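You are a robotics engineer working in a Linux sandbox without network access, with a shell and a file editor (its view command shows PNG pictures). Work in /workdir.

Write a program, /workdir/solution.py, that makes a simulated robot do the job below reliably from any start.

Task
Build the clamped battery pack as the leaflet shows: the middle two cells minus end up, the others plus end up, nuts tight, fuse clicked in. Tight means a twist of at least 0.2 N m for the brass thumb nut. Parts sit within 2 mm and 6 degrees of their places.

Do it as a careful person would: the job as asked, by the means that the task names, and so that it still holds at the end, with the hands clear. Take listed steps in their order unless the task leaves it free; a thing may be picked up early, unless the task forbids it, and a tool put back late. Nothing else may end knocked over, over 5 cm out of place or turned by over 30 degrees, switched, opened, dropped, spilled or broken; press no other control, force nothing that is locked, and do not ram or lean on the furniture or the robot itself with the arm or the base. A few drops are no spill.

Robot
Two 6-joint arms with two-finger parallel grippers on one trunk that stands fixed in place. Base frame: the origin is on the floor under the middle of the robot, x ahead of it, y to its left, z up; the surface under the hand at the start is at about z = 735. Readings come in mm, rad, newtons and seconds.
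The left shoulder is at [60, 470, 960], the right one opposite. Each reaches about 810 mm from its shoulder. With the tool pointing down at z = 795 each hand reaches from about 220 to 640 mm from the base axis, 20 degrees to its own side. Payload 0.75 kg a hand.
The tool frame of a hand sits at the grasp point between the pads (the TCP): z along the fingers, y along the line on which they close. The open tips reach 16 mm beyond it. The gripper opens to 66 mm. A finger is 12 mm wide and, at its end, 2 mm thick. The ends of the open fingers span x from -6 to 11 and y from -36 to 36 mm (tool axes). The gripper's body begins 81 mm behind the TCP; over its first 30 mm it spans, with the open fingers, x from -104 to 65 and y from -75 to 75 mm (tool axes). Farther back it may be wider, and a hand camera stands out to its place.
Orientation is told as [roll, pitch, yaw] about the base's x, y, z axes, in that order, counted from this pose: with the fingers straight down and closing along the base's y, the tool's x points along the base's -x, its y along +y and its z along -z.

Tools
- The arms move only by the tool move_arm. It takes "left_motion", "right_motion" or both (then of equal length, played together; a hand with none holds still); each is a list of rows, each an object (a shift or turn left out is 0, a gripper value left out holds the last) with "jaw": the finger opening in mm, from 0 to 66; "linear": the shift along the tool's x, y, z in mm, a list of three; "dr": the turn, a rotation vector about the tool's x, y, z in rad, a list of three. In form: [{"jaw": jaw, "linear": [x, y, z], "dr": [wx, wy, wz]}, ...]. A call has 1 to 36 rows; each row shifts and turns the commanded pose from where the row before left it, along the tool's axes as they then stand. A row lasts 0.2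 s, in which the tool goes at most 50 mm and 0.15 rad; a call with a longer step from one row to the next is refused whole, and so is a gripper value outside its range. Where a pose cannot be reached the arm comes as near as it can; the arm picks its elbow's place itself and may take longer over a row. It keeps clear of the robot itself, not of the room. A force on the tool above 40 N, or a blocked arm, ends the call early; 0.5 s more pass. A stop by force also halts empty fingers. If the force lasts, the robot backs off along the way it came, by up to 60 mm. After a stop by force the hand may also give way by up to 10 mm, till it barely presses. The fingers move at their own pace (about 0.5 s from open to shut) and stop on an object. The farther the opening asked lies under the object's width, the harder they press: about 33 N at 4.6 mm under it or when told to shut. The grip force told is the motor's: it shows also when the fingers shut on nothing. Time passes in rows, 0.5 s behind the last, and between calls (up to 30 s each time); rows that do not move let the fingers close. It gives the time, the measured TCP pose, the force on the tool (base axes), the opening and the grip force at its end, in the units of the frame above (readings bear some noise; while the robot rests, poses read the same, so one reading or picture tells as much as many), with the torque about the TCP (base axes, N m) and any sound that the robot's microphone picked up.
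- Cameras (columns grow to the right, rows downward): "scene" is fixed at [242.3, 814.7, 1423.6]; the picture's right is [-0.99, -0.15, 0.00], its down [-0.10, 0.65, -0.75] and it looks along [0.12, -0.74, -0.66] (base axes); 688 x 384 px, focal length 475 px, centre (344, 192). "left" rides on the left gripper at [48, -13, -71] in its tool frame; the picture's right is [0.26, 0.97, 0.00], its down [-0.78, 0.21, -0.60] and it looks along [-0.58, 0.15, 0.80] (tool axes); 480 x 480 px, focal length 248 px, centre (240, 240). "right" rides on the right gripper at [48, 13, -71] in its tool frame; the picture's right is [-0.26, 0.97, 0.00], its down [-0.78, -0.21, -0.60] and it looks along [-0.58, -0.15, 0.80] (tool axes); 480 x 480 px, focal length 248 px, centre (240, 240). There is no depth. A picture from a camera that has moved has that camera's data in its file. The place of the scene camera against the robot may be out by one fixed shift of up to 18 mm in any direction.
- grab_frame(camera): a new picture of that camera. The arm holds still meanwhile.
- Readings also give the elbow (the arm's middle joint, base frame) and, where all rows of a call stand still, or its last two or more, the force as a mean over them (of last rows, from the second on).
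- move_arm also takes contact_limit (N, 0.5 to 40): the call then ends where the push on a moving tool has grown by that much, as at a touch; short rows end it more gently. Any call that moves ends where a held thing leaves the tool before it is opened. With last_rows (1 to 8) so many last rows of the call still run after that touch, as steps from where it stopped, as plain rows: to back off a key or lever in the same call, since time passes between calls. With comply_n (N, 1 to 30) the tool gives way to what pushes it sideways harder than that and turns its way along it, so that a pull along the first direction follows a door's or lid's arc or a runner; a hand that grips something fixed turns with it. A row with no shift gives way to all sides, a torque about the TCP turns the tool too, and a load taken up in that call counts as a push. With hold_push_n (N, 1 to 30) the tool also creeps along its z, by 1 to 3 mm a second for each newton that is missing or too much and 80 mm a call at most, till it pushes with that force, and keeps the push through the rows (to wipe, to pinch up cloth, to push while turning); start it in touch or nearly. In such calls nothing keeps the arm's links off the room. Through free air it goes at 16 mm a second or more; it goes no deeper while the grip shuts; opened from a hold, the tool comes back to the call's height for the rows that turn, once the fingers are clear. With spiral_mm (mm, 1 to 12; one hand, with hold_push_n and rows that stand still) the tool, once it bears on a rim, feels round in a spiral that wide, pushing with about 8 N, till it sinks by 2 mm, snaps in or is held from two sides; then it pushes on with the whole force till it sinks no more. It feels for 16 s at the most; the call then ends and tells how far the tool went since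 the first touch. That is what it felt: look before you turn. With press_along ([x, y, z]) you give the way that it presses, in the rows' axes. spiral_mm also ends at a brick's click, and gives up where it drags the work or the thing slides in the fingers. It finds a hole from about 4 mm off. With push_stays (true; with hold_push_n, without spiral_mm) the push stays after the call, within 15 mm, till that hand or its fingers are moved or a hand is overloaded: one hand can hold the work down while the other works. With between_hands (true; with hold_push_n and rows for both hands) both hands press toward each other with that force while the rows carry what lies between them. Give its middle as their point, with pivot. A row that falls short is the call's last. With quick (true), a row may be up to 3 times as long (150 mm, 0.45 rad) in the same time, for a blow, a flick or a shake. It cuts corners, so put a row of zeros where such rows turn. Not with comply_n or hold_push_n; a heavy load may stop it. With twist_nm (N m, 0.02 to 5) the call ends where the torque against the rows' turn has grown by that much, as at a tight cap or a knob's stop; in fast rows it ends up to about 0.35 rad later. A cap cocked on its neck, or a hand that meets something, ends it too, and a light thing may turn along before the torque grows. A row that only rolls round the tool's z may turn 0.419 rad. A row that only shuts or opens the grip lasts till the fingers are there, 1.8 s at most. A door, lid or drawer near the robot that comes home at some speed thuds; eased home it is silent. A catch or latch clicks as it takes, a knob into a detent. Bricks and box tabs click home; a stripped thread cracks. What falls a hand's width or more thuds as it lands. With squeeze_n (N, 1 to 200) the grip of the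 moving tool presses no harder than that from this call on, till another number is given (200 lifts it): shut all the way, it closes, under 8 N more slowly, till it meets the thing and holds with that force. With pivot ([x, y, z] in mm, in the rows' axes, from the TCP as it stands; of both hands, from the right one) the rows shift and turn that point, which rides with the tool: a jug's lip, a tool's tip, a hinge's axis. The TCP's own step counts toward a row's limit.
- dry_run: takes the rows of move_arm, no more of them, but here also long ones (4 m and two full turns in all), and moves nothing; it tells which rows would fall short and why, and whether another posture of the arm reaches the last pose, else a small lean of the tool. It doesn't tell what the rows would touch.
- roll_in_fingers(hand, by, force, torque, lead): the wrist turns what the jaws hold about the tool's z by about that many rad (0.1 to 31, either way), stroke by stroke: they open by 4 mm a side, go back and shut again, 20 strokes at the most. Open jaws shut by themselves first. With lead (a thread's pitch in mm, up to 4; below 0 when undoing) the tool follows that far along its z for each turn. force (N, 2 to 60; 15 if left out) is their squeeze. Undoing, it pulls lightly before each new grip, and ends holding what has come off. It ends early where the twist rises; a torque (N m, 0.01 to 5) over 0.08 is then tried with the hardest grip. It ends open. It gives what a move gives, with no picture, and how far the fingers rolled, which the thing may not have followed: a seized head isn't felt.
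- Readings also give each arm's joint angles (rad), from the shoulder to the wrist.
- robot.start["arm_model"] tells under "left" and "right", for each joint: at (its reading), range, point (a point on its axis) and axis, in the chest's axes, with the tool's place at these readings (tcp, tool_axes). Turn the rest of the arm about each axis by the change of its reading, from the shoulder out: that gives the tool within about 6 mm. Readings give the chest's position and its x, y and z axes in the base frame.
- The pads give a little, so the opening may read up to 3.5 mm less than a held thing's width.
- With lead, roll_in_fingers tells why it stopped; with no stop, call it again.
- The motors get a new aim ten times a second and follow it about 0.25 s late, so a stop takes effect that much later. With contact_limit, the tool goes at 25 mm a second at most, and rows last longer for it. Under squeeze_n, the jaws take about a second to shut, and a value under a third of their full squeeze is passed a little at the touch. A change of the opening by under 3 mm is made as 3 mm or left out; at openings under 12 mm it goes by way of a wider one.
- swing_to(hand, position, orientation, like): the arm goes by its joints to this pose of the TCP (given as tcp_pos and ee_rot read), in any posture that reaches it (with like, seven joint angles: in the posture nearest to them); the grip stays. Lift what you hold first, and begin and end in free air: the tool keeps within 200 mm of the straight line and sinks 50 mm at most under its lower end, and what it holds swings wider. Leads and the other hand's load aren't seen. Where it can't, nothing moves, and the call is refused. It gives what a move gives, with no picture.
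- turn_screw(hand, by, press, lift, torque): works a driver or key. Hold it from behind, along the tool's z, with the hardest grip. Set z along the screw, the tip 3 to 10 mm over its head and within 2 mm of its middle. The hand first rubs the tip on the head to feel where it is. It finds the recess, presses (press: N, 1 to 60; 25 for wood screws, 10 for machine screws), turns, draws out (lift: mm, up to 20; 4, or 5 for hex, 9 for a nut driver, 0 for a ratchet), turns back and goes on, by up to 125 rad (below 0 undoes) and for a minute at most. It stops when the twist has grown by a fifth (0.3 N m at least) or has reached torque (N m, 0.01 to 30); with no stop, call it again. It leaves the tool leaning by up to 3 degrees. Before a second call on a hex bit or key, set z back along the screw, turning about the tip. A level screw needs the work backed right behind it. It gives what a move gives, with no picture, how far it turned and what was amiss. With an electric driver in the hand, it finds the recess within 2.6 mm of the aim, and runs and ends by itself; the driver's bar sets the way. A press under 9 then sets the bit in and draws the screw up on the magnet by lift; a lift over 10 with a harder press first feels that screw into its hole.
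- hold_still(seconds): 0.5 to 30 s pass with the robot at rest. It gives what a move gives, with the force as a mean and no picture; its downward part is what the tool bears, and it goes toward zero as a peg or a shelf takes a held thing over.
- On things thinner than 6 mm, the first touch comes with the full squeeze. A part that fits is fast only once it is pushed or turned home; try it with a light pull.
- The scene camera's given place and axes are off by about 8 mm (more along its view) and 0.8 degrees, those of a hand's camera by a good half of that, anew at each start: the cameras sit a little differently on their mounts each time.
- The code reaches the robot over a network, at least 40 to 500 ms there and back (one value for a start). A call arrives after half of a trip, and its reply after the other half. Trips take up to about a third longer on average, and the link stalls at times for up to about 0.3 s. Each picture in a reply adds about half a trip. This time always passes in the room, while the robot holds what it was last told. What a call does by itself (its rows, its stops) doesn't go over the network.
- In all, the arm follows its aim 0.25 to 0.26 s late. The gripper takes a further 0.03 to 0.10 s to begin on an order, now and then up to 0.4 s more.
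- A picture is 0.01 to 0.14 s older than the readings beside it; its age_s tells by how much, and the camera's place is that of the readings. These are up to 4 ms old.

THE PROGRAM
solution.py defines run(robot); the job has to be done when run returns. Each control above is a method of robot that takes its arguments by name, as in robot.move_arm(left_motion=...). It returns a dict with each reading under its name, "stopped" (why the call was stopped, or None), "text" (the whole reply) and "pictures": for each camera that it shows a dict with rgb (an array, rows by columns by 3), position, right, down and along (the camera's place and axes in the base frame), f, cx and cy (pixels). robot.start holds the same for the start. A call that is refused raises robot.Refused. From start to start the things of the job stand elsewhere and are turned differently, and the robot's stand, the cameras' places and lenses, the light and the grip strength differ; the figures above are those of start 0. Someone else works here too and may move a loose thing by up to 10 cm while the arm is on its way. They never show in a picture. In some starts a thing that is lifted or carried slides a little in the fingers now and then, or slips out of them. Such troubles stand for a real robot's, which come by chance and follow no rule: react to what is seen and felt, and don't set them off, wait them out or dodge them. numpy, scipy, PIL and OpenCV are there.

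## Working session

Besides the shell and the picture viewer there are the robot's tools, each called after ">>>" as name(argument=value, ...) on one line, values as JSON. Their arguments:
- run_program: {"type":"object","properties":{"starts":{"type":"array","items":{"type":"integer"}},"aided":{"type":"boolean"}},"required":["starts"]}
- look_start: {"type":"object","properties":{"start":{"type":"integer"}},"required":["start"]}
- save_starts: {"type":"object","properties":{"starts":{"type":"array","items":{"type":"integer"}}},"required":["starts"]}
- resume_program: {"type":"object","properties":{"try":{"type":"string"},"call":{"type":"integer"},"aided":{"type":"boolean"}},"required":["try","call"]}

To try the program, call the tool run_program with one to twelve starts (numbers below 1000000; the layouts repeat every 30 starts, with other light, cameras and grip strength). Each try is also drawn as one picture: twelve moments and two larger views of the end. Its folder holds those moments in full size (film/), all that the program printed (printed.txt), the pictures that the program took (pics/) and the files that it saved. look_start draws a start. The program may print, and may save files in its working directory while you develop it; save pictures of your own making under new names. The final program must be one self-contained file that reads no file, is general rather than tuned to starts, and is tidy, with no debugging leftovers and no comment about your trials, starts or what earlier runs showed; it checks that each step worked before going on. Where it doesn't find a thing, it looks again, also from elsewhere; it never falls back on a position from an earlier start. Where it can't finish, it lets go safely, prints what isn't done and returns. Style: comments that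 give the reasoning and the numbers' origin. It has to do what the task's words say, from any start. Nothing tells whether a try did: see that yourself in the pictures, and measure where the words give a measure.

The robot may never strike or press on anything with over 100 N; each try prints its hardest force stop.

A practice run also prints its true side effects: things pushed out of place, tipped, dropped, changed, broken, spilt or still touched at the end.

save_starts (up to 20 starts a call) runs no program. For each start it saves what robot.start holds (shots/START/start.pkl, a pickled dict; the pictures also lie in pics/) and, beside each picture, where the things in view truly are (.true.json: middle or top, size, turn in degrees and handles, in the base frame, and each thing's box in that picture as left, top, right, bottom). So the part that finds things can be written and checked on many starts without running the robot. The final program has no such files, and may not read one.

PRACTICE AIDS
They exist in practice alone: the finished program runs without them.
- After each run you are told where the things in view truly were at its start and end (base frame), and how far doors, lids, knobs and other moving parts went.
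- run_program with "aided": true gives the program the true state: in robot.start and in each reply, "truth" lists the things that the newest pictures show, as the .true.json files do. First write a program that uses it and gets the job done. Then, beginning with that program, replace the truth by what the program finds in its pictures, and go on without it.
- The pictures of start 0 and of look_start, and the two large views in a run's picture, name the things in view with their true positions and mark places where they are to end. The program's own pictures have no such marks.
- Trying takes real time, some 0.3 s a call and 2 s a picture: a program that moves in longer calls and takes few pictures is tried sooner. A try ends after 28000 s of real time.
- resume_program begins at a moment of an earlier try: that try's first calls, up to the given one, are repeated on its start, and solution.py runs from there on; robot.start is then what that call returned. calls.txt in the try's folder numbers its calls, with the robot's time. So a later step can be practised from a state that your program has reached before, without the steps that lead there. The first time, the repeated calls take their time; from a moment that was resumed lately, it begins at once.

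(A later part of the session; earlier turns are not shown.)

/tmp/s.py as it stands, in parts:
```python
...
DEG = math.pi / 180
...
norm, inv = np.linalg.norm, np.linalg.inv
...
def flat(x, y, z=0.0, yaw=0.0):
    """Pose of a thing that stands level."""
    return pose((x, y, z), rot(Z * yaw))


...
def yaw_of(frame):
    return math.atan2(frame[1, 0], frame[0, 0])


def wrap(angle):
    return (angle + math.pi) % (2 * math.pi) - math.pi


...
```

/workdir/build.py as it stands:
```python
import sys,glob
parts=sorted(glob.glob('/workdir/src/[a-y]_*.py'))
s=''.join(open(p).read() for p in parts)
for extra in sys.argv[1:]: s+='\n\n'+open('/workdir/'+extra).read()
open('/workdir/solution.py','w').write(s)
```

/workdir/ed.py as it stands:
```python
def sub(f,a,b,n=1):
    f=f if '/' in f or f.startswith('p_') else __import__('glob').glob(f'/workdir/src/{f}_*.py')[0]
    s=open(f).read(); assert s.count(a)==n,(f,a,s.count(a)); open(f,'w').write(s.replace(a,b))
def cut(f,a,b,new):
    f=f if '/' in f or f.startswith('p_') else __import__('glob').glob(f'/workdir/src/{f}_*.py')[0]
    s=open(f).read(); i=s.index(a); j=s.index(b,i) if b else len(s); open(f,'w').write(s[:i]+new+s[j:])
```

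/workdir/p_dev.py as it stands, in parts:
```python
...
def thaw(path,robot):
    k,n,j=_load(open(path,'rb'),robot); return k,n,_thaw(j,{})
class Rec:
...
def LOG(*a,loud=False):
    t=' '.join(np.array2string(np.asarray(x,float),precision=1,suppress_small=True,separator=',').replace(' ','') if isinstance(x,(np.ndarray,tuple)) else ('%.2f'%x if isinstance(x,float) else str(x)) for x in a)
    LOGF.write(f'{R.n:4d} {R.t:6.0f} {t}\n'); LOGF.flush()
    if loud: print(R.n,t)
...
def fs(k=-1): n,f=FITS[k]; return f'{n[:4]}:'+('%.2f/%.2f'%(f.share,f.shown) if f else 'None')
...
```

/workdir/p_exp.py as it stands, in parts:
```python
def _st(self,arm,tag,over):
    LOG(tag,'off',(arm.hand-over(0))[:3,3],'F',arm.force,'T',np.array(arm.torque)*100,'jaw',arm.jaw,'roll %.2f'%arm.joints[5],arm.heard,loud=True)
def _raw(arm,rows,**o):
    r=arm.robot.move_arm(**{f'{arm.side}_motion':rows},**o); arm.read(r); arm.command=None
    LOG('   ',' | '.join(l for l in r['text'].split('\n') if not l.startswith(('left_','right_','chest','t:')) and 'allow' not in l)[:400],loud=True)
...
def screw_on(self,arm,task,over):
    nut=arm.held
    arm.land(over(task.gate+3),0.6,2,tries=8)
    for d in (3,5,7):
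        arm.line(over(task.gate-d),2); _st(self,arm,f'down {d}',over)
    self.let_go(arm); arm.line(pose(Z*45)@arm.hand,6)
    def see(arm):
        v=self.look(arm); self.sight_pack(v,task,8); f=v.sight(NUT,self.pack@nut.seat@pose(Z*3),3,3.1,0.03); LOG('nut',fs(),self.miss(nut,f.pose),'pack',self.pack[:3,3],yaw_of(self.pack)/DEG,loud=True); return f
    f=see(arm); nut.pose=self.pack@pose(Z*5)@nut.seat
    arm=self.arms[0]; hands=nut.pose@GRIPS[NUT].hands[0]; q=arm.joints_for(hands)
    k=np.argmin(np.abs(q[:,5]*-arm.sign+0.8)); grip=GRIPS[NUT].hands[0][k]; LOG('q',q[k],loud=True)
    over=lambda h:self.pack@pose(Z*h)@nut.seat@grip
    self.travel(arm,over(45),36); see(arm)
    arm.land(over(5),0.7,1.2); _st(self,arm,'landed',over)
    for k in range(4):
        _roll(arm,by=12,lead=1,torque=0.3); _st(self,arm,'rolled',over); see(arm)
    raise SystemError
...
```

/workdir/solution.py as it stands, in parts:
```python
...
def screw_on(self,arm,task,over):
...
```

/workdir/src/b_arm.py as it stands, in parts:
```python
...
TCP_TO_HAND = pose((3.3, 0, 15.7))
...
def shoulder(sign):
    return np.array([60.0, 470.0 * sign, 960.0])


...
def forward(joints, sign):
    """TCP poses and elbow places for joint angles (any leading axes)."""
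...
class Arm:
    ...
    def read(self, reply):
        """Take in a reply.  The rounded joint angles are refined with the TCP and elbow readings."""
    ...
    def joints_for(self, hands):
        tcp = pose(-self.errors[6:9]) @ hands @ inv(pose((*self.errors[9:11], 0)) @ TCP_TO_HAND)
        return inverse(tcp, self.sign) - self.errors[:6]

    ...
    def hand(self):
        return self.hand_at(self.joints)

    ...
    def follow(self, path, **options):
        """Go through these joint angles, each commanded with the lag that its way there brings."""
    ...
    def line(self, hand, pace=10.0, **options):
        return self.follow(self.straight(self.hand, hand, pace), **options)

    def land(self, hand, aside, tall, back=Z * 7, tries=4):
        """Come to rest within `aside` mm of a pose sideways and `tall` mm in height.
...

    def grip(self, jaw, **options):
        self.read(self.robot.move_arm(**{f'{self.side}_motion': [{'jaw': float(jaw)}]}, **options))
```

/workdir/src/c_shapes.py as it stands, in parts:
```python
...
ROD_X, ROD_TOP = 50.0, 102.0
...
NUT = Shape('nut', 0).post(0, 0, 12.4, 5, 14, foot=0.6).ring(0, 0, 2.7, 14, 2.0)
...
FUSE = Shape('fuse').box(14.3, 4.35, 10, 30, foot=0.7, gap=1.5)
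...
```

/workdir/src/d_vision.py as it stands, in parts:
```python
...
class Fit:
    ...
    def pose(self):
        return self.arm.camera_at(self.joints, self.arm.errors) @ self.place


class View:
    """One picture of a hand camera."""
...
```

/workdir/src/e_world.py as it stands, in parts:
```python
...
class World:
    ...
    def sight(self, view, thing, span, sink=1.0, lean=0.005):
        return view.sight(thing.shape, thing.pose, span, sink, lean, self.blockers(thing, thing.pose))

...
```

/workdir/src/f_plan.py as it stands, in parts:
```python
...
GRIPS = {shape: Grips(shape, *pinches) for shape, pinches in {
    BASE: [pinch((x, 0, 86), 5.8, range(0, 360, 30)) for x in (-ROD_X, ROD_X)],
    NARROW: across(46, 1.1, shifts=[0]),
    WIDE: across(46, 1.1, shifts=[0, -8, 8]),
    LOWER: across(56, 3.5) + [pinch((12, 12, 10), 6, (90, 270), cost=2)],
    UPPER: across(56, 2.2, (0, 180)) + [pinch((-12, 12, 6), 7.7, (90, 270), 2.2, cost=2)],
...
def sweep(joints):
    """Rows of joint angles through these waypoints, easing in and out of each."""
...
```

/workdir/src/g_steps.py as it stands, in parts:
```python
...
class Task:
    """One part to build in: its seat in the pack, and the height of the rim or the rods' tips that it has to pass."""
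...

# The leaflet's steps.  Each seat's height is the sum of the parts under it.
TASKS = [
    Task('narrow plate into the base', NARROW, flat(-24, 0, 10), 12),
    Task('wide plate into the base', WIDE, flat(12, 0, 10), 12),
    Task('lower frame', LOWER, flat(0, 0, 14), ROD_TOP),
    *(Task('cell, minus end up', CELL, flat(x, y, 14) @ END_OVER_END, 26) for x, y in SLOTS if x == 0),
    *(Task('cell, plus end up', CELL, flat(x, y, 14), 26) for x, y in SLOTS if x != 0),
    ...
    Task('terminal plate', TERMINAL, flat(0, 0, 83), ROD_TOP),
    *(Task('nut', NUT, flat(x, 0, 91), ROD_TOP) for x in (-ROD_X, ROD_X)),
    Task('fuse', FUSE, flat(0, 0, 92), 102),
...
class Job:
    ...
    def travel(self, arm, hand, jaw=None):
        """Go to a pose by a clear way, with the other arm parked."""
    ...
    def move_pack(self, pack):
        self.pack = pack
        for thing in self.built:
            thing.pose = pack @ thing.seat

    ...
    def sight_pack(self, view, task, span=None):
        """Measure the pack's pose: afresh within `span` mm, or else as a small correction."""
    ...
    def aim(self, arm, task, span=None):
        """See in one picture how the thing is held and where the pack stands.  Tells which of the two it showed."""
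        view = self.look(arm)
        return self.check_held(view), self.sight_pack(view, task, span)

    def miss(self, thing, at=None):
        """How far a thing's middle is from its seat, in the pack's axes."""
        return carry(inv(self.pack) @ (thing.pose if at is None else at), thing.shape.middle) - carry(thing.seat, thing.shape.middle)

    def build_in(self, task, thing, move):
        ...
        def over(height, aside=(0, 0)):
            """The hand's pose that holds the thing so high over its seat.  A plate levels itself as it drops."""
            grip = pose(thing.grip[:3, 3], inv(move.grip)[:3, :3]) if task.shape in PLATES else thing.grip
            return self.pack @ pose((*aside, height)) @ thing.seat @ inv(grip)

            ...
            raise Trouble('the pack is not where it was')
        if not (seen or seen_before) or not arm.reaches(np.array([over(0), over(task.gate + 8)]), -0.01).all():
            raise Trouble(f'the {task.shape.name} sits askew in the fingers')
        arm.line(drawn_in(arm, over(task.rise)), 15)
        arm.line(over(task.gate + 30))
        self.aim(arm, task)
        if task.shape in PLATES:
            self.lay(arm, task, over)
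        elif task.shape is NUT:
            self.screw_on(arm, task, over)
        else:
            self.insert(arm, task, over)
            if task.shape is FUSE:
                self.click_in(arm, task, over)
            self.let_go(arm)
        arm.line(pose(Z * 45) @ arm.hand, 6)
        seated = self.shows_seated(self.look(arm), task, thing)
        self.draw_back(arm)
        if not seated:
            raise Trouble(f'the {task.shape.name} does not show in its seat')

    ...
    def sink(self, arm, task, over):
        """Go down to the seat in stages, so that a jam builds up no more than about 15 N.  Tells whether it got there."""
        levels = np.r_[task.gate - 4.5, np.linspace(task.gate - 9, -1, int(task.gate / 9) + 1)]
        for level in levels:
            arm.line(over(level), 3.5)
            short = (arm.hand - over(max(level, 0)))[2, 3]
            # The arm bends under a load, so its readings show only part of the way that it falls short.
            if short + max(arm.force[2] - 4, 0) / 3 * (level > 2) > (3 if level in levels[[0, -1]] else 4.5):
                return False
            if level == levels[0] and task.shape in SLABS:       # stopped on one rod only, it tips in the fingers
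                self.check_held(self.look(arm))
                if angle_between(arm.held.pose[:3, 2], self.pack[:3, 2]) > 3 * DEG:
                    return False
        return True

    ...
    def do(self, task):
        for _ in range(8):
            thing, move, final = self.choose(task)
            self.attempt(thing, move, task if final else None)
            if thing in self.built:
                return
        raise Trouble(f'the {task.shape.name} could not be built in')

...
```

View /workdir/v/a.png

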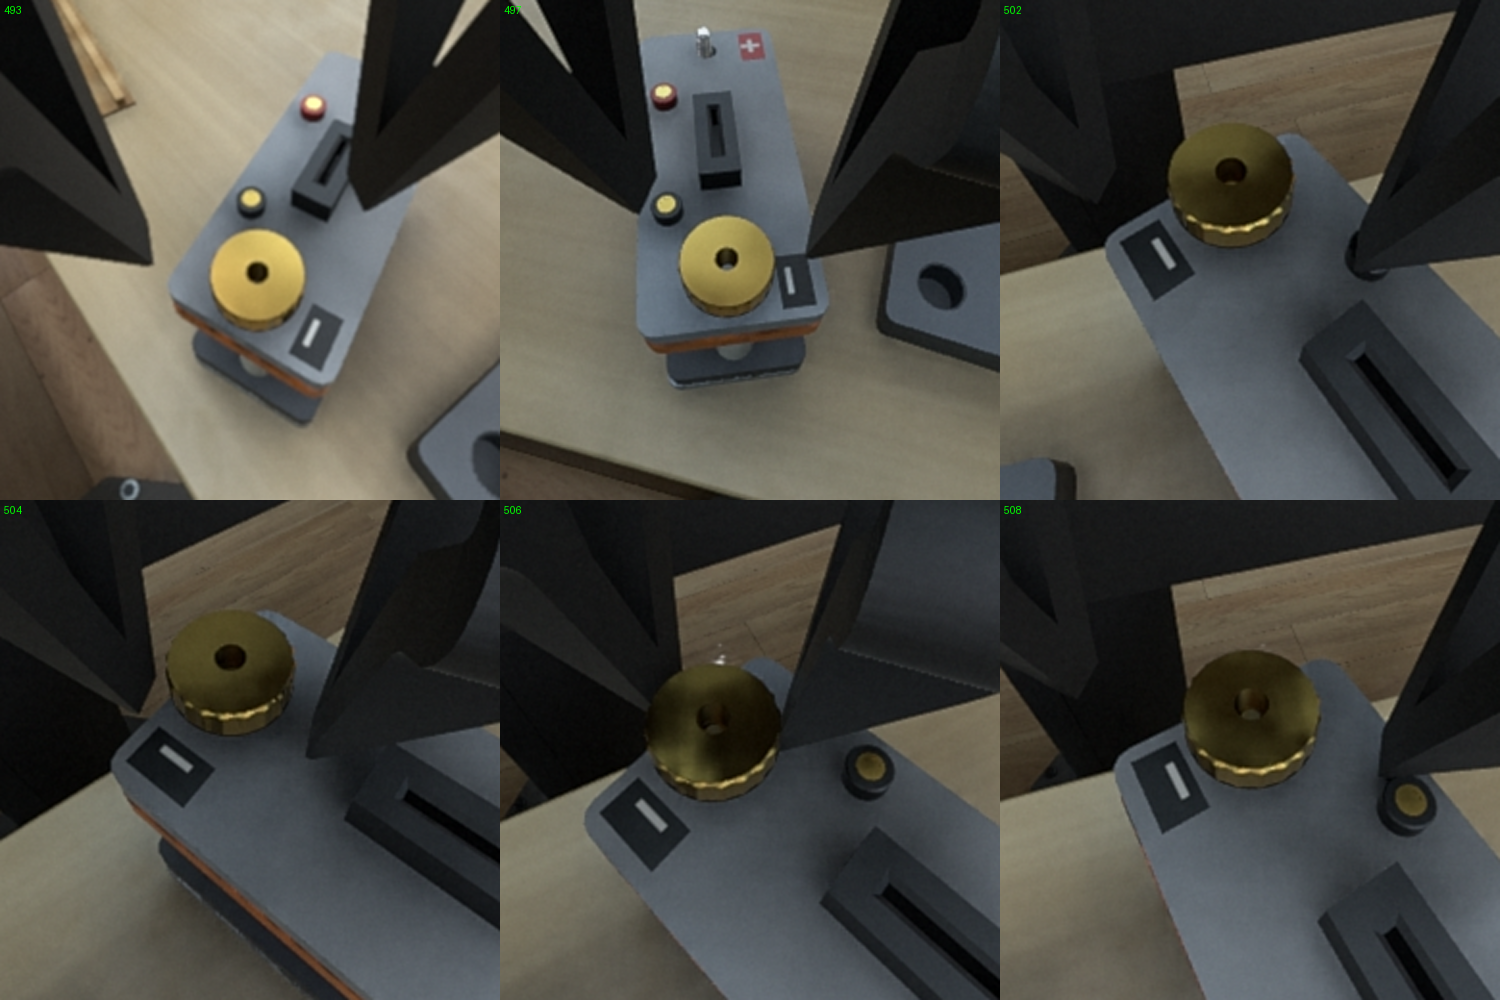

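```bash
cd /workdir && python3 - <<'E'
from ed import *
cut('p_exp.py','    k=np.argmin',None,'''    def over(h,roll):
        nutp=self.pack@pose(Z*h)@nut.seat; g=GRIPS[NUT].hands[0][0]; a=0
        for _ in range(3): a+=wrap(arm.joints_for(nutp@flat(0,0,0,a)@g)[5]*-arm.sign-roll)
        return nutp@flat(0,0,0,a)@g
    self.travel(arm,over(45,-2.2),36); see(arm); h=6.5
    for k in range(12):
        arm.land(over(h,-2.2),0.7,1.2); arm.grip(0); ref=lambda z:pose(self.pack[:3,3]+self.pack[:3,:3]@nut.seat[:3,3]+Z*3-(arm.hand@inv(TCP_TO_HAND)@pose(Z*15.7)-arm.hand)[:3,3]); _st(self,arm,'gripped',ref)
        _raw(arm,[{'dr':[0,0,0.13]}]*34,hold_push_n=15,twist_nm=0.3); _st(self,arm,'turned',ref); done=arm.joints[5]*-arm.sign<2
        arm.grip(34); f=see(arm); h=max(0,h-.7)
        arm.line(pose(Z*4)@arm.hand,5)
        q=arm.joints.copy(); q[5]=2.2*arm.sign; arm.follow([q])
        if done: break
    raise SystemError
Job.screw_on=screw_on
''')
E
python3 build.py p_dev.py p_exp.py
```

```text
(no output)
```

>>> resume_program(try="018_start6", call=457)

```text
start 6: the program ran to its end; ended at 1296 s after 216 calls; force stops 0; side effects: none; picture: runs/022_start6/film.png
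truly, at the start (base frame, mm): pack base middle [332.0, 85.0, 786.0], turned 20.0 degrees; narrow copper plate middle [336.0, 442.0, 749.0], turned -99.0 degrees; wide copper plate middle [329.0, 392.0, 749.0], turned -99.0 degrees; wide copper plate middle [318.0, 325.0, 749.0], turned -99.0 degrees; narrow copper plate middle [310.0, 272.0, 749.0], turned -99.0 degrees; lower cell frame middle [501.0, 167.0, 741.0], turned 90.0 degrees; pack cell middle [328.0, -15.0, 771.0], turned -95.0 degrees; pack cell middle [366.0, -61.0, 771.0], turned -95.0 degrees; pack cell middle [320.0, -99.0, 771.0], turned -95.0 degrees; pack cell middle [370.0, -19.0, 771.0], turned -95.0 degrees; pack cell middle [324.0, -57.0, 771.0], turned -95.0 degrees; pack cell middle [362.0, -103.0, 771.0], turned -95.0 degrees; spacer sleeve middle [450.0, 275.0, 758.0], turned 145.0 degrees; spacer sleeve middle [619.0, 297.0, 758.0], turned -125.0 degrees; upper cell frame middle [419.0, 374.0, 740.0], turned -89.0 degrees; terminal plate middle [574.0, 195.0, 744.0], turned -91.0 degrees
truly, at the end (base frame, mm): pack base middle [331.0, 83.0, 786.0], turned 18.0 degrees; lower cell frame middle [331.0, 82.0, 755.0], turned -162.0 degrees; pack cell middle [327.0, 94.0, 781.0], turned -101.0 degrees; pack cell middle [305.0, 87.0, 781.0], turned 169.0 degrees; pack cell middle [350.0, 101.0, 781.0], turned -57.0 degrees; spacer sleeve middle [284.0, 67.0, 784.0], turned -3.0 degrees; spacer sleeve middle [378.0, 99.0, 784.0], turned -148.0 degrees; upper cell frame middle [331.0, 82.0, 811.0], turned 18.0 degrees; terminal plate middle [331.0, 83.0, 827.0], turned 18.0 degrees; brass thumb nut middle [577.0, 7.0, 742.0], turned 95.0 degrees; brass thumb nut middle [284.0, 67.0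, 838.0], turned 11.0 degrees; yellow fuse middle [625.0, -83.0, 756.0], turned -105.0 degrees; cell block middle [345.0, -59.0, 746.0], turned -95.0 degrees; blue shipping box inner wall middle [301.0, -455.0, 736.0], turned to -0.0 degrees (shut 90.0, open 0.0); blue shipping box wall top middle [328.0, -455.0, 736.0], turned to -0.0 degrees (shut 90.0, open 0.0); blue shipping box front wall middle [356.0, -455.0, 736.0], turned to -0.0 degrees (shut 90.0, open 0.0)
truly, parts that move: blue shipping box inner wall turns from 90 (shut) to 0 (open) degrees: -0 at the start, -0 to -0 on the way, -0 at the end; blue shipping box wall top turns from 90 (shut) to 0 (open) degrees: -0 at the start, -0 to -0 on the way, -0 at the end; blue shipping box front wall turns from 90 (shut) to 0 (open) degrees: -0 at the start, -0 to -0 on the way, -0 at the end; blue shipping box left side turns from 90 (shut) to 0 (open) degrees: 0 at the start, 0 to 0 on the way, 0 at the end
[12.,7.,1.] jaw 0.00 roll -3.05 
580 nut nut:0.95/1.00 [0.5,-0.2,7.3] pack [334.6,85.1,735.] 18.96
592 gripped off [8.4,-12.2,45.6] F [-2.9,3.6,1.3] T [-16.,-13.,-4.] jaw 0.00 roll -3.06 
593     left hand out of reach, approached as far as the arm can: row 1 (row 1: joint 6 at its end (1 is at the shoulder); short by 0.0 mm and 0.122 rad)
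593 turned off [8.1,-12.7,45.3] F [1.2,-2.4,3.6] T [23.,14.,7.] jaw 0.00 roll -3.06 
595 nut nut:0.96/1.00 [0.3,-0.4,6.9] pack [334.5,85.3,735.] 18.41
607 gripped off [9.3,-14.5,49.9] F [-1.1,1.9,0.2] T [-10.,-2.,-1.] jaw 0.00 roll -3.05 
608     left hand out of reach, approached as far as the arm can: row 1 (row 1: joint 6 at its end (1 is at the shoulder); short by 0.0 mm and 0.122 rad)
608 turned off [8.7,-14.8,49.9] F [0.5,-0.3,1.1] T [-1.,7.,4.] jaw 0.00 roll -3.05 
610 nut nut:0.96/1.00 [0.2,-0.3,6.7] pack [334.7,85.4,735.] 18.49
622 gripped off [9.9,-15.8,55.] F [1.3,-2.,3.1] T [9.,8.,6.] jaw 0.00 roll -3.05 
623     left hand out of reach, approached as far as the arm can: row 1 (row 1: joint 6 at its end (1 is at the shoulder); short by 0.0 mm and 0.122 rad)
623 turned off [8.6,-16.5,54.9] F [1.9,-1.9,2.8] T [19.,12.,4.] jaw 0.00 roll -3.05 
625 nut nut:0.98/1.00 [0.2,0.1,5.3] pack [334.4,85.4,735.] 18.62
637 gripped off [7.3,-19.4,58.9] F [1.8,-3.8,2.8] T [21.,13.,4.] jaw 0.00 roll -3.06 
638     left hand out of reach, approached as far as the arm can: row 1 (row 1: joint 6 at its end (1 is at the shoulder); short by 0.0 mm and 0.122 rad)
638 turned off [6.5,-20.3,58.6] F [0.6,-0.7,2.] T [11.,10.,7.] jaw 0.00 roll -3.06 
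640 nut nut:1.00/1.00 [-0.,0.4,5.1] pack [334.7,85.3,734.9] 18.45
652 gripped off [7.,-23.6,65.8] F [0.9,-2.3,2.8] T [24.,4.,1.] jaw 0.00 roll -3.06 
653     left hand out of reach, approached as far as the arm can: row 1 (row 1: joint 6 at its end (1 is at the shoulder); short by 0.0 mm and 0.122 rad)
653 turned off [6.9,-23.3,64.4] F [1.8,-3.5,2.8] T [18.,12.,6.] jaw 0.00 roll -3.06 
655 nut nut:0.99/1.00 [0.1,-0.4,6.7] pack [334.2,85.5,735.] 18.64
667 gripped off [7.4,-25.6,70.] F [0.4,-1.6,3.6] T [24.,6.,5.] jaw 0.00 roll -3.06 
668     left hand out of reach, approached as far as the arm can: row 1 (row 1: joint 6 at its end (1 is at the shoulder); short by 0.0 mm and 0.122 rad)
668 turned off [7.4,-25.9,69.9] F [1.1,-1.5,3.1] T [22.,11.,4.] jaw 0.00 roll -3.06 
670 nut nut:1.00/1.00 [0.3,-0.,5.7] pack [334.5,85.7,735.2] 18.61
673 FAIL 15 SystemError()
calls 673 cpu 5 ['176324'] 4080364
```

```bash
cd /workdir && head -12 runs/022_start6/printed.txt | cut -c1-200; python3 - <<'E'
from ed import *
sub('p_exp.py',"arm.follow([q])","arm.follow(sweep([arm.joints,q]))")
sub('p_exp.py',"_st(self,arm,'gripped',ref)","")
E
python3 build.py p_dev.py p_exp.py
```

```text
492 down 3 off [0.3,1.2,13.2] F [7.4,17.5,0.6] T [-25.,3.,-2.] jaw 23.40 roll 0.09 
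493 down 5 off [0.8,1.5,11.2] F [7.1,18.1,-0.1] T [-19.,7.,0.] jaw 23.40 roll 0.09 
494 down 7 off [-0.1,0.2,6.5] F [-2.5,-5.9,1.9] T [-1.,-5.,0.] jaw 23.40 roll 0.09 
497 nut nut:1.00/1.00 [-0.2,0.6,7.1] pack [335.4,87.5,734.4] 20.18
500 nut nut:0.94/1.00 [0.2,0.6,6.3] pack [335.6,87.3,734.9] 19.93
502 gripped off [-0.1,-0.3,5.1] F [0.,-1.4,7.2] T [6.,-10.,1.] jaw 23.40 roll 2.19 
503     
503 turned off [1.5,-2.4,1.8] F [-0.8,0.9,16.1] T [9.,17.,6.] jaw 23.40 roll -2.22 
505 nut nut:0.81/0.99 [1.4,-0.7,6.3] pack [335.8,87.2,735.1] 20.26
517 gripped off [0.9,-1.4,5.5] F [1.9,-2.9,-1.3] T [-23.,-1.,3.] jaw 23.00 roll -3.06 
518     left hand out of reach, approached as far as the arm can: row 1 (row 1: joint 6 at its end (1 is at the shoulder); short by 0.0 mm and 0.122 rad)
518 turned off [0.9,-1.2,5.6] F [4.8,-6.4,0.1] T [2.,41.,3.] jaw 23.00 roll -3.05 
```

>>> resume_program(try="018_start6", call=457)

```text
start 6: the program ran to its end; ended at 1296 s after 115 calls; force stops 0; side effects: none; picture: runs/023_start6/film.png
truly, at the start (base frame, mm): pack base middle [332.0, 85.0, 786.0], turned 20.0 degrees; narrow copper plate middle [336.0, 442.0, 749.0], turned -99.0 degrees; wide copper plate middle [329.0, 392.0, 749.0], turned -99.0 degrees; wide copper plate middle [318.0, 325.0, 749.0], turned -99.0 degrees; narrow copper plate middle [310.0, 272.0, 749.0], turned -99.0 degrees; lower cell frame middle [501.0, 167.0, 741.0], turned 90.0 degrees; pack cell middle [328.0, -15.0, 771.0], turned -95.0 degrees; pack cell middle [366.0, -61.0, 771.0], turned -95.0 degrees; pack cell middle [320.0, -99.0, 771.0], turned -95.0 degrees; pack cell middle [370.0, -19.0, 771.0], turned -95.0 degrees; pack cell middle [324.0, -57.0, 771.0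], turned -95.0 degrees; pack cell middle [362.0, -103.0, 771.0], turned -95.0 degrees; spacer sleeve middle [450.0, 275.0, 758.0], turned 145.0 degrees; spacer sleeve middle [619.0, 297.0, 758.0], turned -125.0 degrees; upper cell frame middle [419.0, 374.0, 740.0], turned -89.0 degrees; terminal plate middle [574.0, 195.0, 744.0], turned -91.0 degrees
truly, at the end (base frame, mm): pack base middle [333.0, 78.0, 786.0], turned 20.0 degrees; lower cell frame middle [333.0, 77.0, 755.0], turned -160.0 degrees; pack cell middle [329.0, 88.0, 781.0], turned -100.0 degrees; pack cell middle [307.0, 81.0, 781.0], turned 169.0 degrees; pack cell middle [351.0, 96.0, 781.0], turned -56.0 degrees; spacer sleeve middle [285.0, 61.0, 784.0], turned -3.0 degrees; spacer sleeve middle [380.0, 95.0, 784.0], turned -147.0 degrees; upper cell frame middle [333.0, 77.0, 811.0], turned 20.0 degrees; terminal plate middle [333.0, 78.0, 827.0], turned 20.0 degrees; brass thumb nut middle [577.0, 7.0, 742.0], turned 95.0 degrees; brass thumb nut middle [286.0, 61.0, 834.0], turned 51.0 degrees; yellow fuse middle [625.0, -83.0, 756.0], turned -105.0 degrees; cell block middle [345.0, -59.0, 746.0], turned -95.0 degrees; blue shipping box inner wall middle [301.0, -455.0, 736.0], turned to -0.0 degrees (shut 90.0, open 0.0); blue shipping box wall top middle [328.0, -455.0, 736.0], turned to -0.0 degrees (shut 90.0, open 0.0); blue shipping box front wall middle [356.0, -455.0, 736.0], turned to -0.0 degrees (shut 90.0, open 0.0)
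truly, parts that move: blue shipping box inner wall turns from 90 (shut) to 0 (open) degrees: -0 at the start, -0 to -0 on the way, -0 at the end; blue shipping box wall top turns from 90 (shut) to 0 (open) degrees: -0 at the start, -0 to -0 on the way, -0 at the end; blue shipping box front wall turns from 90 (shut) to 0 (open) degrees: -0 at the start, -0 to -0 on the way, -0 at the end; blue shipping box left side turns from 90 (shut) to 0 (open) degrees: 0 at the start, 0 to 0 on the way, 0 at the end
492 down 3 off [0.3,0.8,13.5] F [7.3,17.2,0.6] T [-25.,4.,-2.] jaw 22.70 roll 0.09 
493 down 5 off [-0.,0.1,6.6] F [0.4,3.8,3.] T [-23.,-7.,2.] jaw 22.70 roll 0.09 
494 down 7 off [-0.1,0.2,6.4] F [4.7,10.1,-1.4] T [-7.,1.,-2.] jaw 22.70 roll 0.09 
497 nut nut:1.00/1.00 [-0.2,0.5,7.2] pack [335.3,87.2,734.6] 20.08
501 nut nut:0.95/1.00 [0.1,0.2,7.1] pack [335.6,87.4,734.9] 19.93
505     
505 turned off [1.3,-2.5,2.3] F [-1.1,1.4,18.4] T [31.,13.,3.] jaw 22.70 roll -2.22 
507 nut nut:0.77/0.99 [1.3,-0.9,6.3] pack [335.6,87.2,735.2] 20.45
516     
516 turned off [1.,-1.8,1.3] F [-1.6,2.4,14.4] T [9.,14.,5.] jaw 23.40 roll -2.21 
518 nut nut:0.84/0.93 [1.2,-0.3,5.6] pack [336.6,85.3,735.5] 20.05
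527     
527 turned off [0.8,-2.1,-0.2] F [-2.2,4.6,16.5] T [11.,-8.,2.] jaw 22.70 roll -2.21 
529 nut nut:0.82/0.93 [1.1,-0.3,4.9] pack [337.1,84.1,735.5] 20.29
538     
538 turned off [0.6,-2.,-2.4] F [-2.5,4.1,14.2] T [2.,-7.,2.] jaw 22.70 roll -2.21 
540 nut nut:0.76/0.99 [0.4,-1.,4.3] pack [338.4,83.9,736.2] 20.17
549     
549 turned off [0.4,-3.4,-1.5] F [-1.4,0.4,19.7] T [31.,10.,0.] jaw 22.70 roll -2.21 
551 nut nut:0.57/0.99 [0.6,-0.6,3.9] pack [339.1,82.8,736.] 20.60
558     
558 turned off [0.2,-2.9,-2.1] F [-2.6,1.2,18.7] T [35.,13.,8.] jaw 23.00 roll -2.21 
560 nut nut:0.75/0.97 [-0.4,-0.5,2.9] pack [339.2,82.5,735.6] 20.88
567     stopped in row 22 (left hand): the torque grew by the amount asked; the commanded pose is now the measured one
567 turned off [-1.2,-6.1,-2.4] F [-0.9,2.2,-0.9] T [-27.,23.,8.] jaw 23.50 roll -0.43 
569 nut nut:0.72/0.94 [-0.8,0.7,2.4] pack [337.,79.9,735.] 19.92
572 FAIL 15 SystemError()
calls 572 cpu 4 ['176396'] 4080364
```

```bash
cd /workdir && cp p_exp.py p_exp_nut1.py && cat > p_exp.py <<'E'
def _st(arm,tag):
    LOG(tag,'tcp',forward(arm.joints,arm.sign)[0][:3,3],'F',arm.force,'T',np.array(arm.torque)*100,'jaw',arm.jaw,'roll %.2f'%arm.joints[5],arm.heard,loud=True)
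def _raw(arm,rows,**o):
    r=arm.robot.move_arm(**{f'{arm.side}_motion':rows},**o); arm.read(r); arm.command=None; _st(arm,str(r['stopped'])[:18])
def run(robot):
    global R,LOGF
    R=Rec(robot); LOGF=open('log.txt','w'); k0,R.n,job=thaw('/workdir/runs/018_start6/ck15.pkl',R)
    for a in job.arms: a.read(robot.start); a.command=None
    arm=job.arms[0]
    def tr():
        r=R.grab_frame(camera='left'); print([ (t['name'][:6],{k:v for k,v in t.items() if k not in('name','box')}) for t in r.get('truth',[]) if t['name'] in('brass thumb nut','terminal plate') and t['centre'][2]>800])
    tr()
    for k in range(5):
        q=arm.joints.copy(); q[5]=1.0; arm.follow(sweep([arm.joints,q])); arm.grip(0); _st(arm,'gripped')
        _raw(arm,[{}]*5,hold_push_n=20)
        _raw(arm,[{'dr':[0,0,0.04]}]*30,hold_push_n=20,twist_nm=[.3,.3,.4,.5,.7][k]); arm.grip(34); tr()
        arm.line(pose(Z*3)@arm.hand,5)
E
python3 build.py p_dev.py p_exp.py; tail -7 runs/023_start6/calls.txt
```

```text
566 1279.2 s move_arm
567 1284.5 s move_arm
568 1285.7 s move_arm
569 1286.1 s grab_frame
570 1287.3 s swing_to
571 1288.6 s move_arm
572 1296.2 s move_arm
```

>>> resume_program(try="023_start6", call=568, aided=true)

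```text
start 6: the program ran to its end; ended at 1373 s after 43 calls; force stops 0; side effects: none; picture: runs/024_start6/film.png
truly, at the start (base frame, mm): pack base middle [332.0, 85.0, 786.0], turned 20.0 degrees; narrow copper plate middle [336.0, 442.0, 749.0], turned -99.0 degrees; wide copper plate middle [329.0, 392.0, 749.0], turned -99.0 degrees; wide copper plate middle [318.0, 325.0, 749.0], turned -99.0 degrees; narrow copper plate middle [310.0, 272.0, 749.0], turned -99.0 degrees; lower cell frame middle [501.0, 167.0, 741.0], turned 90.0 degrees; pack cell middle [328.0, -15.0, 771.0], turned -95.0 degrees; pack cell middle [366.0, -61.0, 771.0], turned -95.0 degrees; pack cell middle [320.0, -99.0, 771.0], turned -95.0 degrees; pack cell middle [370.0, -19.0, 771.0], turned -95.0 degrees; pack cell middle [324.0, -57.0, 771.0], turned -95.0 degrees; pack cell middle [362.0, -103.0, 771.0], turned -95.0 degrees; spacer sleeve middle [450.0, 275.0, 758.0], turned 145.0 degrees; spacer sleeve middle [619.0, 297.0, 758.0], turned -125.0 degrees; upper cell frame middle [419.0, 374.0, 740.0], turned -89.0 degrees; terminal plate middle [574.0, 195.0, 744.0], turned -91.0 degrees
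truly, at the end (base frame, mm): pack base middle [341.0, 55.0, 786.0], turned -11.0 degrees; lower cell frame middle [341.0, 55.0, 755.0], turned 169.0 degrees; pack cell middle [362.0, 38.0, 781.0], turned -39.0 degrees; pack cell middle [343.0, 66.0, 781.0], turned -135.0 degrees; pack cell middle [338.0, 43.0, 781.0], turned -112.0 degrees; pack cell middle [320.0, 71.0, 781.0], turned 136.0 degrees; pack cell middle [367.0, 62.0, 781.0], turned -90.0 degrees; spacer sleeve middle [292.0, 64.0, 784.0], turned -30.0 degrees; spacer sleeve middle [390.0, 45.0, 784.0], turned -174.0 degrees; upper cell frame middle [341.0, 55.0, 811.0], turned -11.0 degrees; terminal plate middle [341.0, 54.0, 828.0], turned -11.0 degrees; brass thumb nut middle [577.0, 7.0, 742.0], turned 95.0 degrees; brass thumb nut middle [472.0, -66.0, 742.0], turned -75.0 degrees; yellow fuse middle [625.0, -83.0, 756.0], turned -105.0 degrees; cell block middle [345.0, -59.0, 746.0], turned -95.0 degrees; blue shipping box inner wall middle [301.0, -455.0, 736.0], turned to -0.0 degrees (shut 90.0, open 0.0)
truly, parts that move: blue shipping box inner wall turns from 90 (shut) to 0 (open) degrees: -0 at the start, -0 to -0 on the way, -0 at the end; blue shipping box wall top turns from 90 (shut) to 0 (open) degrees: -0 at the start, -0 to -0 on the way, -0 at the end; blue shipping box front wall turns from 90 (shut) to 0 (open) degrees: -0 at the start, -0 to -0 on the way, -0 at the end
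[('termin', {'centre': [331.0, 84.0, 833.0], 'size': [124.0, 56.0, 19.0], 'yaw': 21.0, 'tilt': 9, 'foot_top_z': [813.0, 853.0]})]
462 gripped tcp [284.5,57.7,843.9] F [-0.3,2.9,4.3] T [-4.,-13.,1.] jaw 2.10 roll 1.00 
463 stopped in row 5 ( tcp [286.6,49.3,845.3] F [-3.3,5.2,2.3] T [-21.,-7.,2.] jaw 0.00 roll 1.00 
464 None tcp [281.8,29.3,827.] F [-9.,-0.9,21.6] T [35.,-1.,16.] jaw 0.00 roll -0.18 
[('termin', {'centre': [356.0, 53.0, 837.0], 'size': [124.0, 56.0, 19.0], 'yaw': 17.0, 'tilt': 20, 'foot_top_z': [808.0, 866.0]})]
470 gripped tcp [279.2,24.5,832.9] F [-0.5,2.3,-1.3] T [-17.,-15.,-2.] jaw 0.00 roll 1.00 
471 None tcp [281.1,21.,811.] F [-2.2,6.,1.7] T [22.,8.,-3.] jaw 0.00 roll 1.00 
472 stopped in row 12  tcp [287.4,3.4,764.] F [-0.6,1.5,5.6] T [14.,-37.,11.] jaw 0.00 roll 0.58 
[('termin', {'centre': [353.0, 86.0, 832.0], 'size': [124.0, 56.0, 19.0], 'yaw': 21.0, 'tilt': 7, 'foot_top_z': [815.0, 849.0]})]
478 gripped tcp [290.3,-2.3,775.9] F [3.2,1.4,3.3] T [6.,17.,-42.] jaw 0.00 roll 0.98 
479 None tcp [290.3,-10.5,777.4] F [-6.3,13.6,22.6] T [142.,-15.,30.] jaw 0.00 roll 1.01 
480 stopped in row 7 ( tcp [283.4,-15.3,770.2] F [-1.,1.8,4.2] T [21.,-27.,9.] jaw 0.00 roll 0.82 
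[('termin', {'centre': [343.0, 59.0, 828.0], 'size': [124.0, 56.0, 19.0], 'yaw': -7.0, 'tilt': 1, 'foot_top_z': [818.0, 838.0]})]
486 gripped tcp [287.2,-15.1,776.1] F [2.8,-1.9,-1.1] T [25.,15.,-30.] jaw 0.00 roll 0.98 
487 None tcp [292.8,-23.8,774.3] F [-4.9,13.5,21.3] T [168.,-3.,15.] jaw 0.00 roll 1.00 
488 stopped in row 5 ( tcp [283.7,-29.7,775.3] F [-1.5,2.1,5.8] T [19.,-17.,13.] jaw 0.00 roll 0.90 
[('termin', {'centre': [340.0, 55.0, 827.0], 'size': [124.0, 56.0, 19.0], 'yaw': -11.0, 'tilt': 0, 'foot_top_z': [818.0, 837.0]})]
494 gripped tcp [284.4,-29.9,779.9] F [1.2,-2.6,0.] T [22.,11.,-2.] jaw 0.00 roll 1.00 
495 None tcp [286.4,-41.5,772.1] F [-9.,11.7,17.7] T [142.,-46.,55.] jaw 0.00 roll 1.01 
496 stopped in row 7 ( tcp [270.7,-54.4,770.5] F [-1.3,0.2,5.1] T [55.,-32.,20.] jaw 0.00 roll 0.85 
[('termin', {'centre': [335.0, 34.0, 836.0], 'size': [124.0, 56.0, 19.0], 'yaw': -12.0, 'tilt': 16, 'foot_top_z': [811.0, 861.0]})]
```

```bash
cd /workdir
python3 - <<'E'
from ed import *
sub('b','''    def grip(self, jaw, **options):''','''    def press(self, force, rows, **options):
        """Push along the fingers with a force while these rows run.  Tells whether a limit ended them early."""
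        reply = self.robot.move_arm(**{f'{self.side}_motion': rows}, hold_push_n=force, **options)
        self.read(reply)
        self.command = None
        return bool(reply['stopped'])

    def grip(self, jaw, **options):''')
sub('g','''        elif task.shape is NUT:
            self.screw_on(arm, task, over)
        else:
            self.insert(arm, task, over)
            if task.shape is FUSE:
                self.click_in(arm, task, over)
''','''        else:
            self.insert(arm, task, over)
''')
sub('g',"    *(Task('nut', NUT, flat(x, 0, 91), ROD_TOP) for x in (-ROD_X, ROD_X)),","    *(Task('nut', NUT, flat(x, 0, 91 + THREAD), ROD_TOP) for x in (-ROD_X, ROD_X)),")
sub('g',"# The leaflet's steps.","THREAD = 6.0       # a nut slips onto its rod till it is so far over the terminal plate\n# The leaflet's steps.")
sub('g',"        levels = np.r_[task.gate - 4.5, np.linspace(task.gate - 9, -1, int(task.gate / 9) + 1)]\n",
"        levels = np.linspace(max(task.gate - 4.5, 0), -1, int(task.gate / 9) + 2)\n")
E
cat > p_exp.py <<'E'
def _st(arm,tag):
    LOG(tag,'F',arm.force,'T',np.array(arm.torque)*100,'jaw',arm.jaw,'roll %.2f'%arm.joints[5],arm.heard,loud=True)
def tighten(self,nut,limits):
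    arm=min(self.arms,key=lambda arm:norm(nut.middle-shoulder(arm.sign))); task=TASKS[15]
    def round_it(h,roll):
        at=pose(Z*h)@nut.pose; g=GRIPS[NUT].hands[0,0]
        return at@flat(0,0,0,-arm.sign*arm.joints_for(at@g)[5]-roll)@g
    def see():
        r=R.grab_frame(camera=arm.side); v=View(r['pictures'][arm.side],arm); self.sight_pack(v,task,6); f=v.sight(NUT,nut.pose,2,2,0.01); m=self.miss(nut,f.pose)
        LOG('   nut',fs(),m+Z*(nut.seat[2,3]-91),'yaw %.1f'%(yaw_of(self.pack)/DEG),[(t['centre'][2],t['yaw'],t['tilt']) for t in r.get('truth',[]) if t['name'] in('brass thumb nut','terminal plate') and t['centre'][2]>800],loud=True)
    self.travel(arm,round_it(45,-2.2),34); see(); stops=0
    for k in range(14):
        arm.land(round_it(2,-2.2),0.7,1.2); arm.grip(0); q0=arm.joints[5]
        stopped=arm.press(20 if stops else 15,[{'dr':[0,0,0.04 if stops else 0.13]}]*34,twist_nm=limits[stops]); turned=abs(arm.joints[5]-q0); _st(arm,'turned %.2f'%turned)
        arm.grip(34); nut.seat[2,3]=max(91,nut.seat[2,3]-turned/2/math.pi); self.move_pack(self.pack); see()
        stops+=stopped or stops>0
        if stops==len(limits): break
        arm.line(pose(Z*4)@arm.hand,5); arm.follow(sweep([arm.joints,arm.joints_for(round_it(6,-2.2))]))
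    arm.line(pose(Z*40)@arm.hand,6)
def dostep(job,k):
    job.do(TASKS[k])
    if k==16:
        tighten(job,job.built[-2],[.3,.3,.3]); tighten(job,job.built[-1],[.3,.3,.4,.5,.7]); 
_ins=Job.insert
def insert(self,arm,task,over):
    if task.shape is not FUSE: return _ins(self,arm,task,over)
    arm.land(over(task.gate+3),0.6,2,tries=6); self.aim(arm,task)
    for h in (7,4,1,-2,-5,-8,-11):
        arm.line(over(h),3); _st(arm,f'fuse {h} {(arm.hand-over(0))[:3,3].round(1)}')
        if arm.heard: break
    self.aim(arm,task)
Job.insert=insert
E
python3 build.py p_dev.py p_exp.py
```

```text
(no output)
```

>>> resume_program(try="018_start6", call=457, aided=true)

```text
start 6: the program ran to its end; ended at 1827 s after 316 calls; force stops 1, the hardest at 40 N; side effects: none; picture: runs/025_start6/film.png
truly, at the start (base frame, mm): pack base middle [332.0, 85.0, 786.0], turned 20.0 degrees; narrow copper plate middle [336.0, 442.0, 749.0], turned -99.0 degrees; wide copper plate middle [329.0, 392.0, 749.0], turned -99.0 degrees; wide copper plate middle [318.0, 325.0, 749.0], turned -99.0 degrees; narrow copper plate middle [310.0, 272.0, 749.0], turned -99.0 degrees; lower cell frame middle [501.0, 167.0, 741.0], turned 90.0 degrees; pack cell middle [328.0, -15.0, 771.0], turned -95.0 degrees; pack cell middle [366.0, -61.0, 771.0], turned -95.0 degrees; pack cell middle [320.0, -99.0, 771.0], turned -95.0 degrees; pack cell middle [370.0, -19.0, 771.0], turned -95.0 degrees; pack cell middle [324.0, -57.0, 771.0], turned -95.0 degrees; pack cell middle [362.0, -103.0, 771.0], turned -95.0 degrees; spacer sleeve middle [450.0, 275.0, 758.0], turned 145.0 degrees; spacer sleeve middle [619.0, 297.0, 758.0], turned -125.0 degrees;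 upper cell frame middle [419.0, 374.0, 740.0], turned -89.0 degrees; terminal plate middle [574.0, 195.0, 744.0], turned -91.0 degrees
truly, at the end (base frame, mm): pack base middle [341.0, 62.0, 786.0], turned 11.0 degrees; lower cell frame middle [342.0, 61.0, 755.0], turned -169.0 degrees; pack cell middle [339.0, 73.0, 781.0], turned -112.0 degrees; pack cell middle [316.0, 68.0, 781.0], turned 161.0 degrees; pack cell middle [363.0, 77.0, 781.0], turned -66.0 degrees; spacer sleeve middle [293.0, 52.0, 784.0], turned -11.0 degrees; spacer sleeve middle [390.0, 71.0, 784.0], turned -156.0 degrees; upper cell frame middle [342.0, 62.0, 811.0], turned 11.0 degrees; terminal plate middle [340.0, 62.0, 830.0], turned 11.0 degrees; brass thumb nut middle [359.0, 23.0, 742.0], turned -115.0 degrees; yellow fuse middle [582.0, 77.0, 739.0], turned -119.0 degrees; leaflet middle [805.0, 143.0, 868.0], turned -94.0 degrees; blue shipping box inner wall middle [301.0, -455.0, 736.0], turned to -0.0 degrees (shut 90.0, open 0.0); blue shipping box wall top middle [328.0, -455.0, 736.0], turned to -0.0 degrees (shut 90.0, open 0.0); blue shipping box front wall middle [356.0, -455.0, 736.0], turned to -0.0 degrees (shut 90.0, open 0.0); fuse stand middle [624.0, -83.0, 742.0], turned -104.0 degrees
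truly, parts that move: blue shipping box inner wall turns from 90 (shut) to 0 (open) degrees: -0 at the start, -0 to -0 on the way, -0 at the end; blue shipping box wall top turns from 90 (shut) to 0 (open) degrees: -0 at the start, -0 to -0 on the way, -0 at the end; blue shipping box front wall turns from 90 (shut) to 0 (open) degrees: -0 at the start, -0 to -0 on the way, -0 at the end; blue shipping box left side turns from 90 (shut) to 0 (open) degrees: 0 at the start, 0 to 0 on the way, 0 at the end; blue shipping box left back ear turns from 90 (shut) to 0 (open) degrees: 0 at the start, 0 to 0 on the way, 0 at the end; blue shipping box right side turns from 90 (shut) to 0 (open) degrees: 0 at the start, 0 to 0 on the way, 0 at the end
2.,-6.] jaw 22.70 roll -2.04 
637    nut nut:0.83/0.99 [0.7,-1.9,0.5] yaw 23.8 [(832.0, 24.0, 8), (843.0, 133.0, 8), (831.0, 17.0, 0)]
644 turned 0.37 F [-2.7,3.9,-1.8] T [-27.,-16.,-7.] jaw 22.90 roll 1.83 
646    nut nut:0.90/0.99 [0.3,-2.2,-0.8] yaw 23.8 [(832.0, 25.0, 8), (842.0, 131.0, 8), (831.0, 5.0, 0)]
654 turned 0.33 F [-3.8,4.8,-0.9] T [-31.,-28.,-10.] jaw 22.90 roll 1.87 
656    nut nut:0.92/0.99 [-0.,-2.4,-1.] yaw 23.8 [(832.0, 24.0, 8), (843.0, 130.0, 8), (831.0, 4.0, 0)]
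660    nut nut:0.28/1.00 [-2.6,-1.1,6.3] yaw 25.1 [(832.0, 24.0, 9), (843.0, 129.0, 9), (831.0, 5.0, 0)]
666 turned 4.40 F [-1.2,-1.5,16.7] T [22.,13.,4.] jaw 0.00 roll -2.21 
668    nut nut:0.13/0.84 [1.3,-2.5,5.5] yaw 25.1 [(834.0, 24.0, 9), (845.0, 120.0, 30), (833.0, 10.0, 6)]
675 turned 4.40 F [1.7,0.7,17.5] T [28.,13.,10.] jaw 0.00 roll -2.21 
677    nut nut:0.39/0.91 [-2.5,-1.4,4.1] yaw 25.1 [(830.0, 19.0, 8), (834.0, 0.0, 8)]
685 turned 4.41 F [6.6,-3.2,17.7] T [25.,11.,6.] jaw 0.00 roll -2.21 
687    nut nut:0.17/0.99 [-0.7,-2.8,3.4] yaw 25.1 [(830.0, 19.0, 8), (834.0, 0.0, 8)]
694 turned 4.41 F [7.3,-4.2,14.5] T [4.,7.,7.] jaw 0.00 roll -2.21 
696    nut nut:0.17/0.99 [-0.8,-1.6,3.7] yaw 25.1 [(829.0, 20.0, 7), (834.0, 1.0, 7)]
703 turned 4.40 F [5.,-1.9,16.8] T [13.,-1.,2.] jaw 0.00 roll -2.21 
705    nut nut:0.13/0.93 [0.1,-3.,2.] yaw 25.1 [(829.0, 21.0, 7), (834.0, 5.0, 7)]
712 turned 1.40 F [0.6,1.3,5.] T [-3.,-3.,-2.] jaw 8.60 roll 0.80 
714    nut nut:0.14/0.85 [0.,-0.4,2.6] yaw 25.1 [(830.0, 14.0, 5), (831.0, 14.0, 0)]
720 turned 1.34 F [-3.3,1.5,20.4] T [-8.,0.,7.] jaw 0.00 roll 0.86 
722    nut nut:0.09/0.82 [0.8,-0.1,2.3] yaw 25.1 [(829.0, 14.0, 4), (833.0, 15.0, 3)]
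728 turned 1.35 F [-4.4,0.6,20.] T [-4.,5.,9.] jaw 0.00 roll 0.85 
730    nut nut:0.08/0.82 [-0.2,0.3,1.7] yaw 25.1 [(829.0, 12.0, 3), (832.0, 13.0, 2)]
737 turned 1.34 F [-3.5,1.4,22.8] T [13.,16.,11.] jaw 0.00 roll 0.86 
739    nut nut:0.07/0.81 [-0.2,0.1,1.6] yaw 25.1 [(828.0, 11.0, 3), (832.0, 7.0, 1)]
748 turned 1.34 F [-1.2,-0.4,23.1] T [0.,17.,8.] jaw 0.00 roll 0.86 
750    nut nut:0.07/0.82 [-0.7,-0.,1.4] yaw 25.1 [(828.0, 11.0, 2), (832.0, 10.0, 1)]
Trouble: the right arm stopped in row 32 (right hand): the held thing left the tool; the commanded pose is now the measured one.
762  RECOVER fuse the right arm stopped in row 32 (right hand): the held thing left the tool; the commanded 
769  SEARCH fuse
773 FAIL 17 Trouble('no hand can take the fuse')
calls 773 cpu 14 ['181268'] 4080364
```

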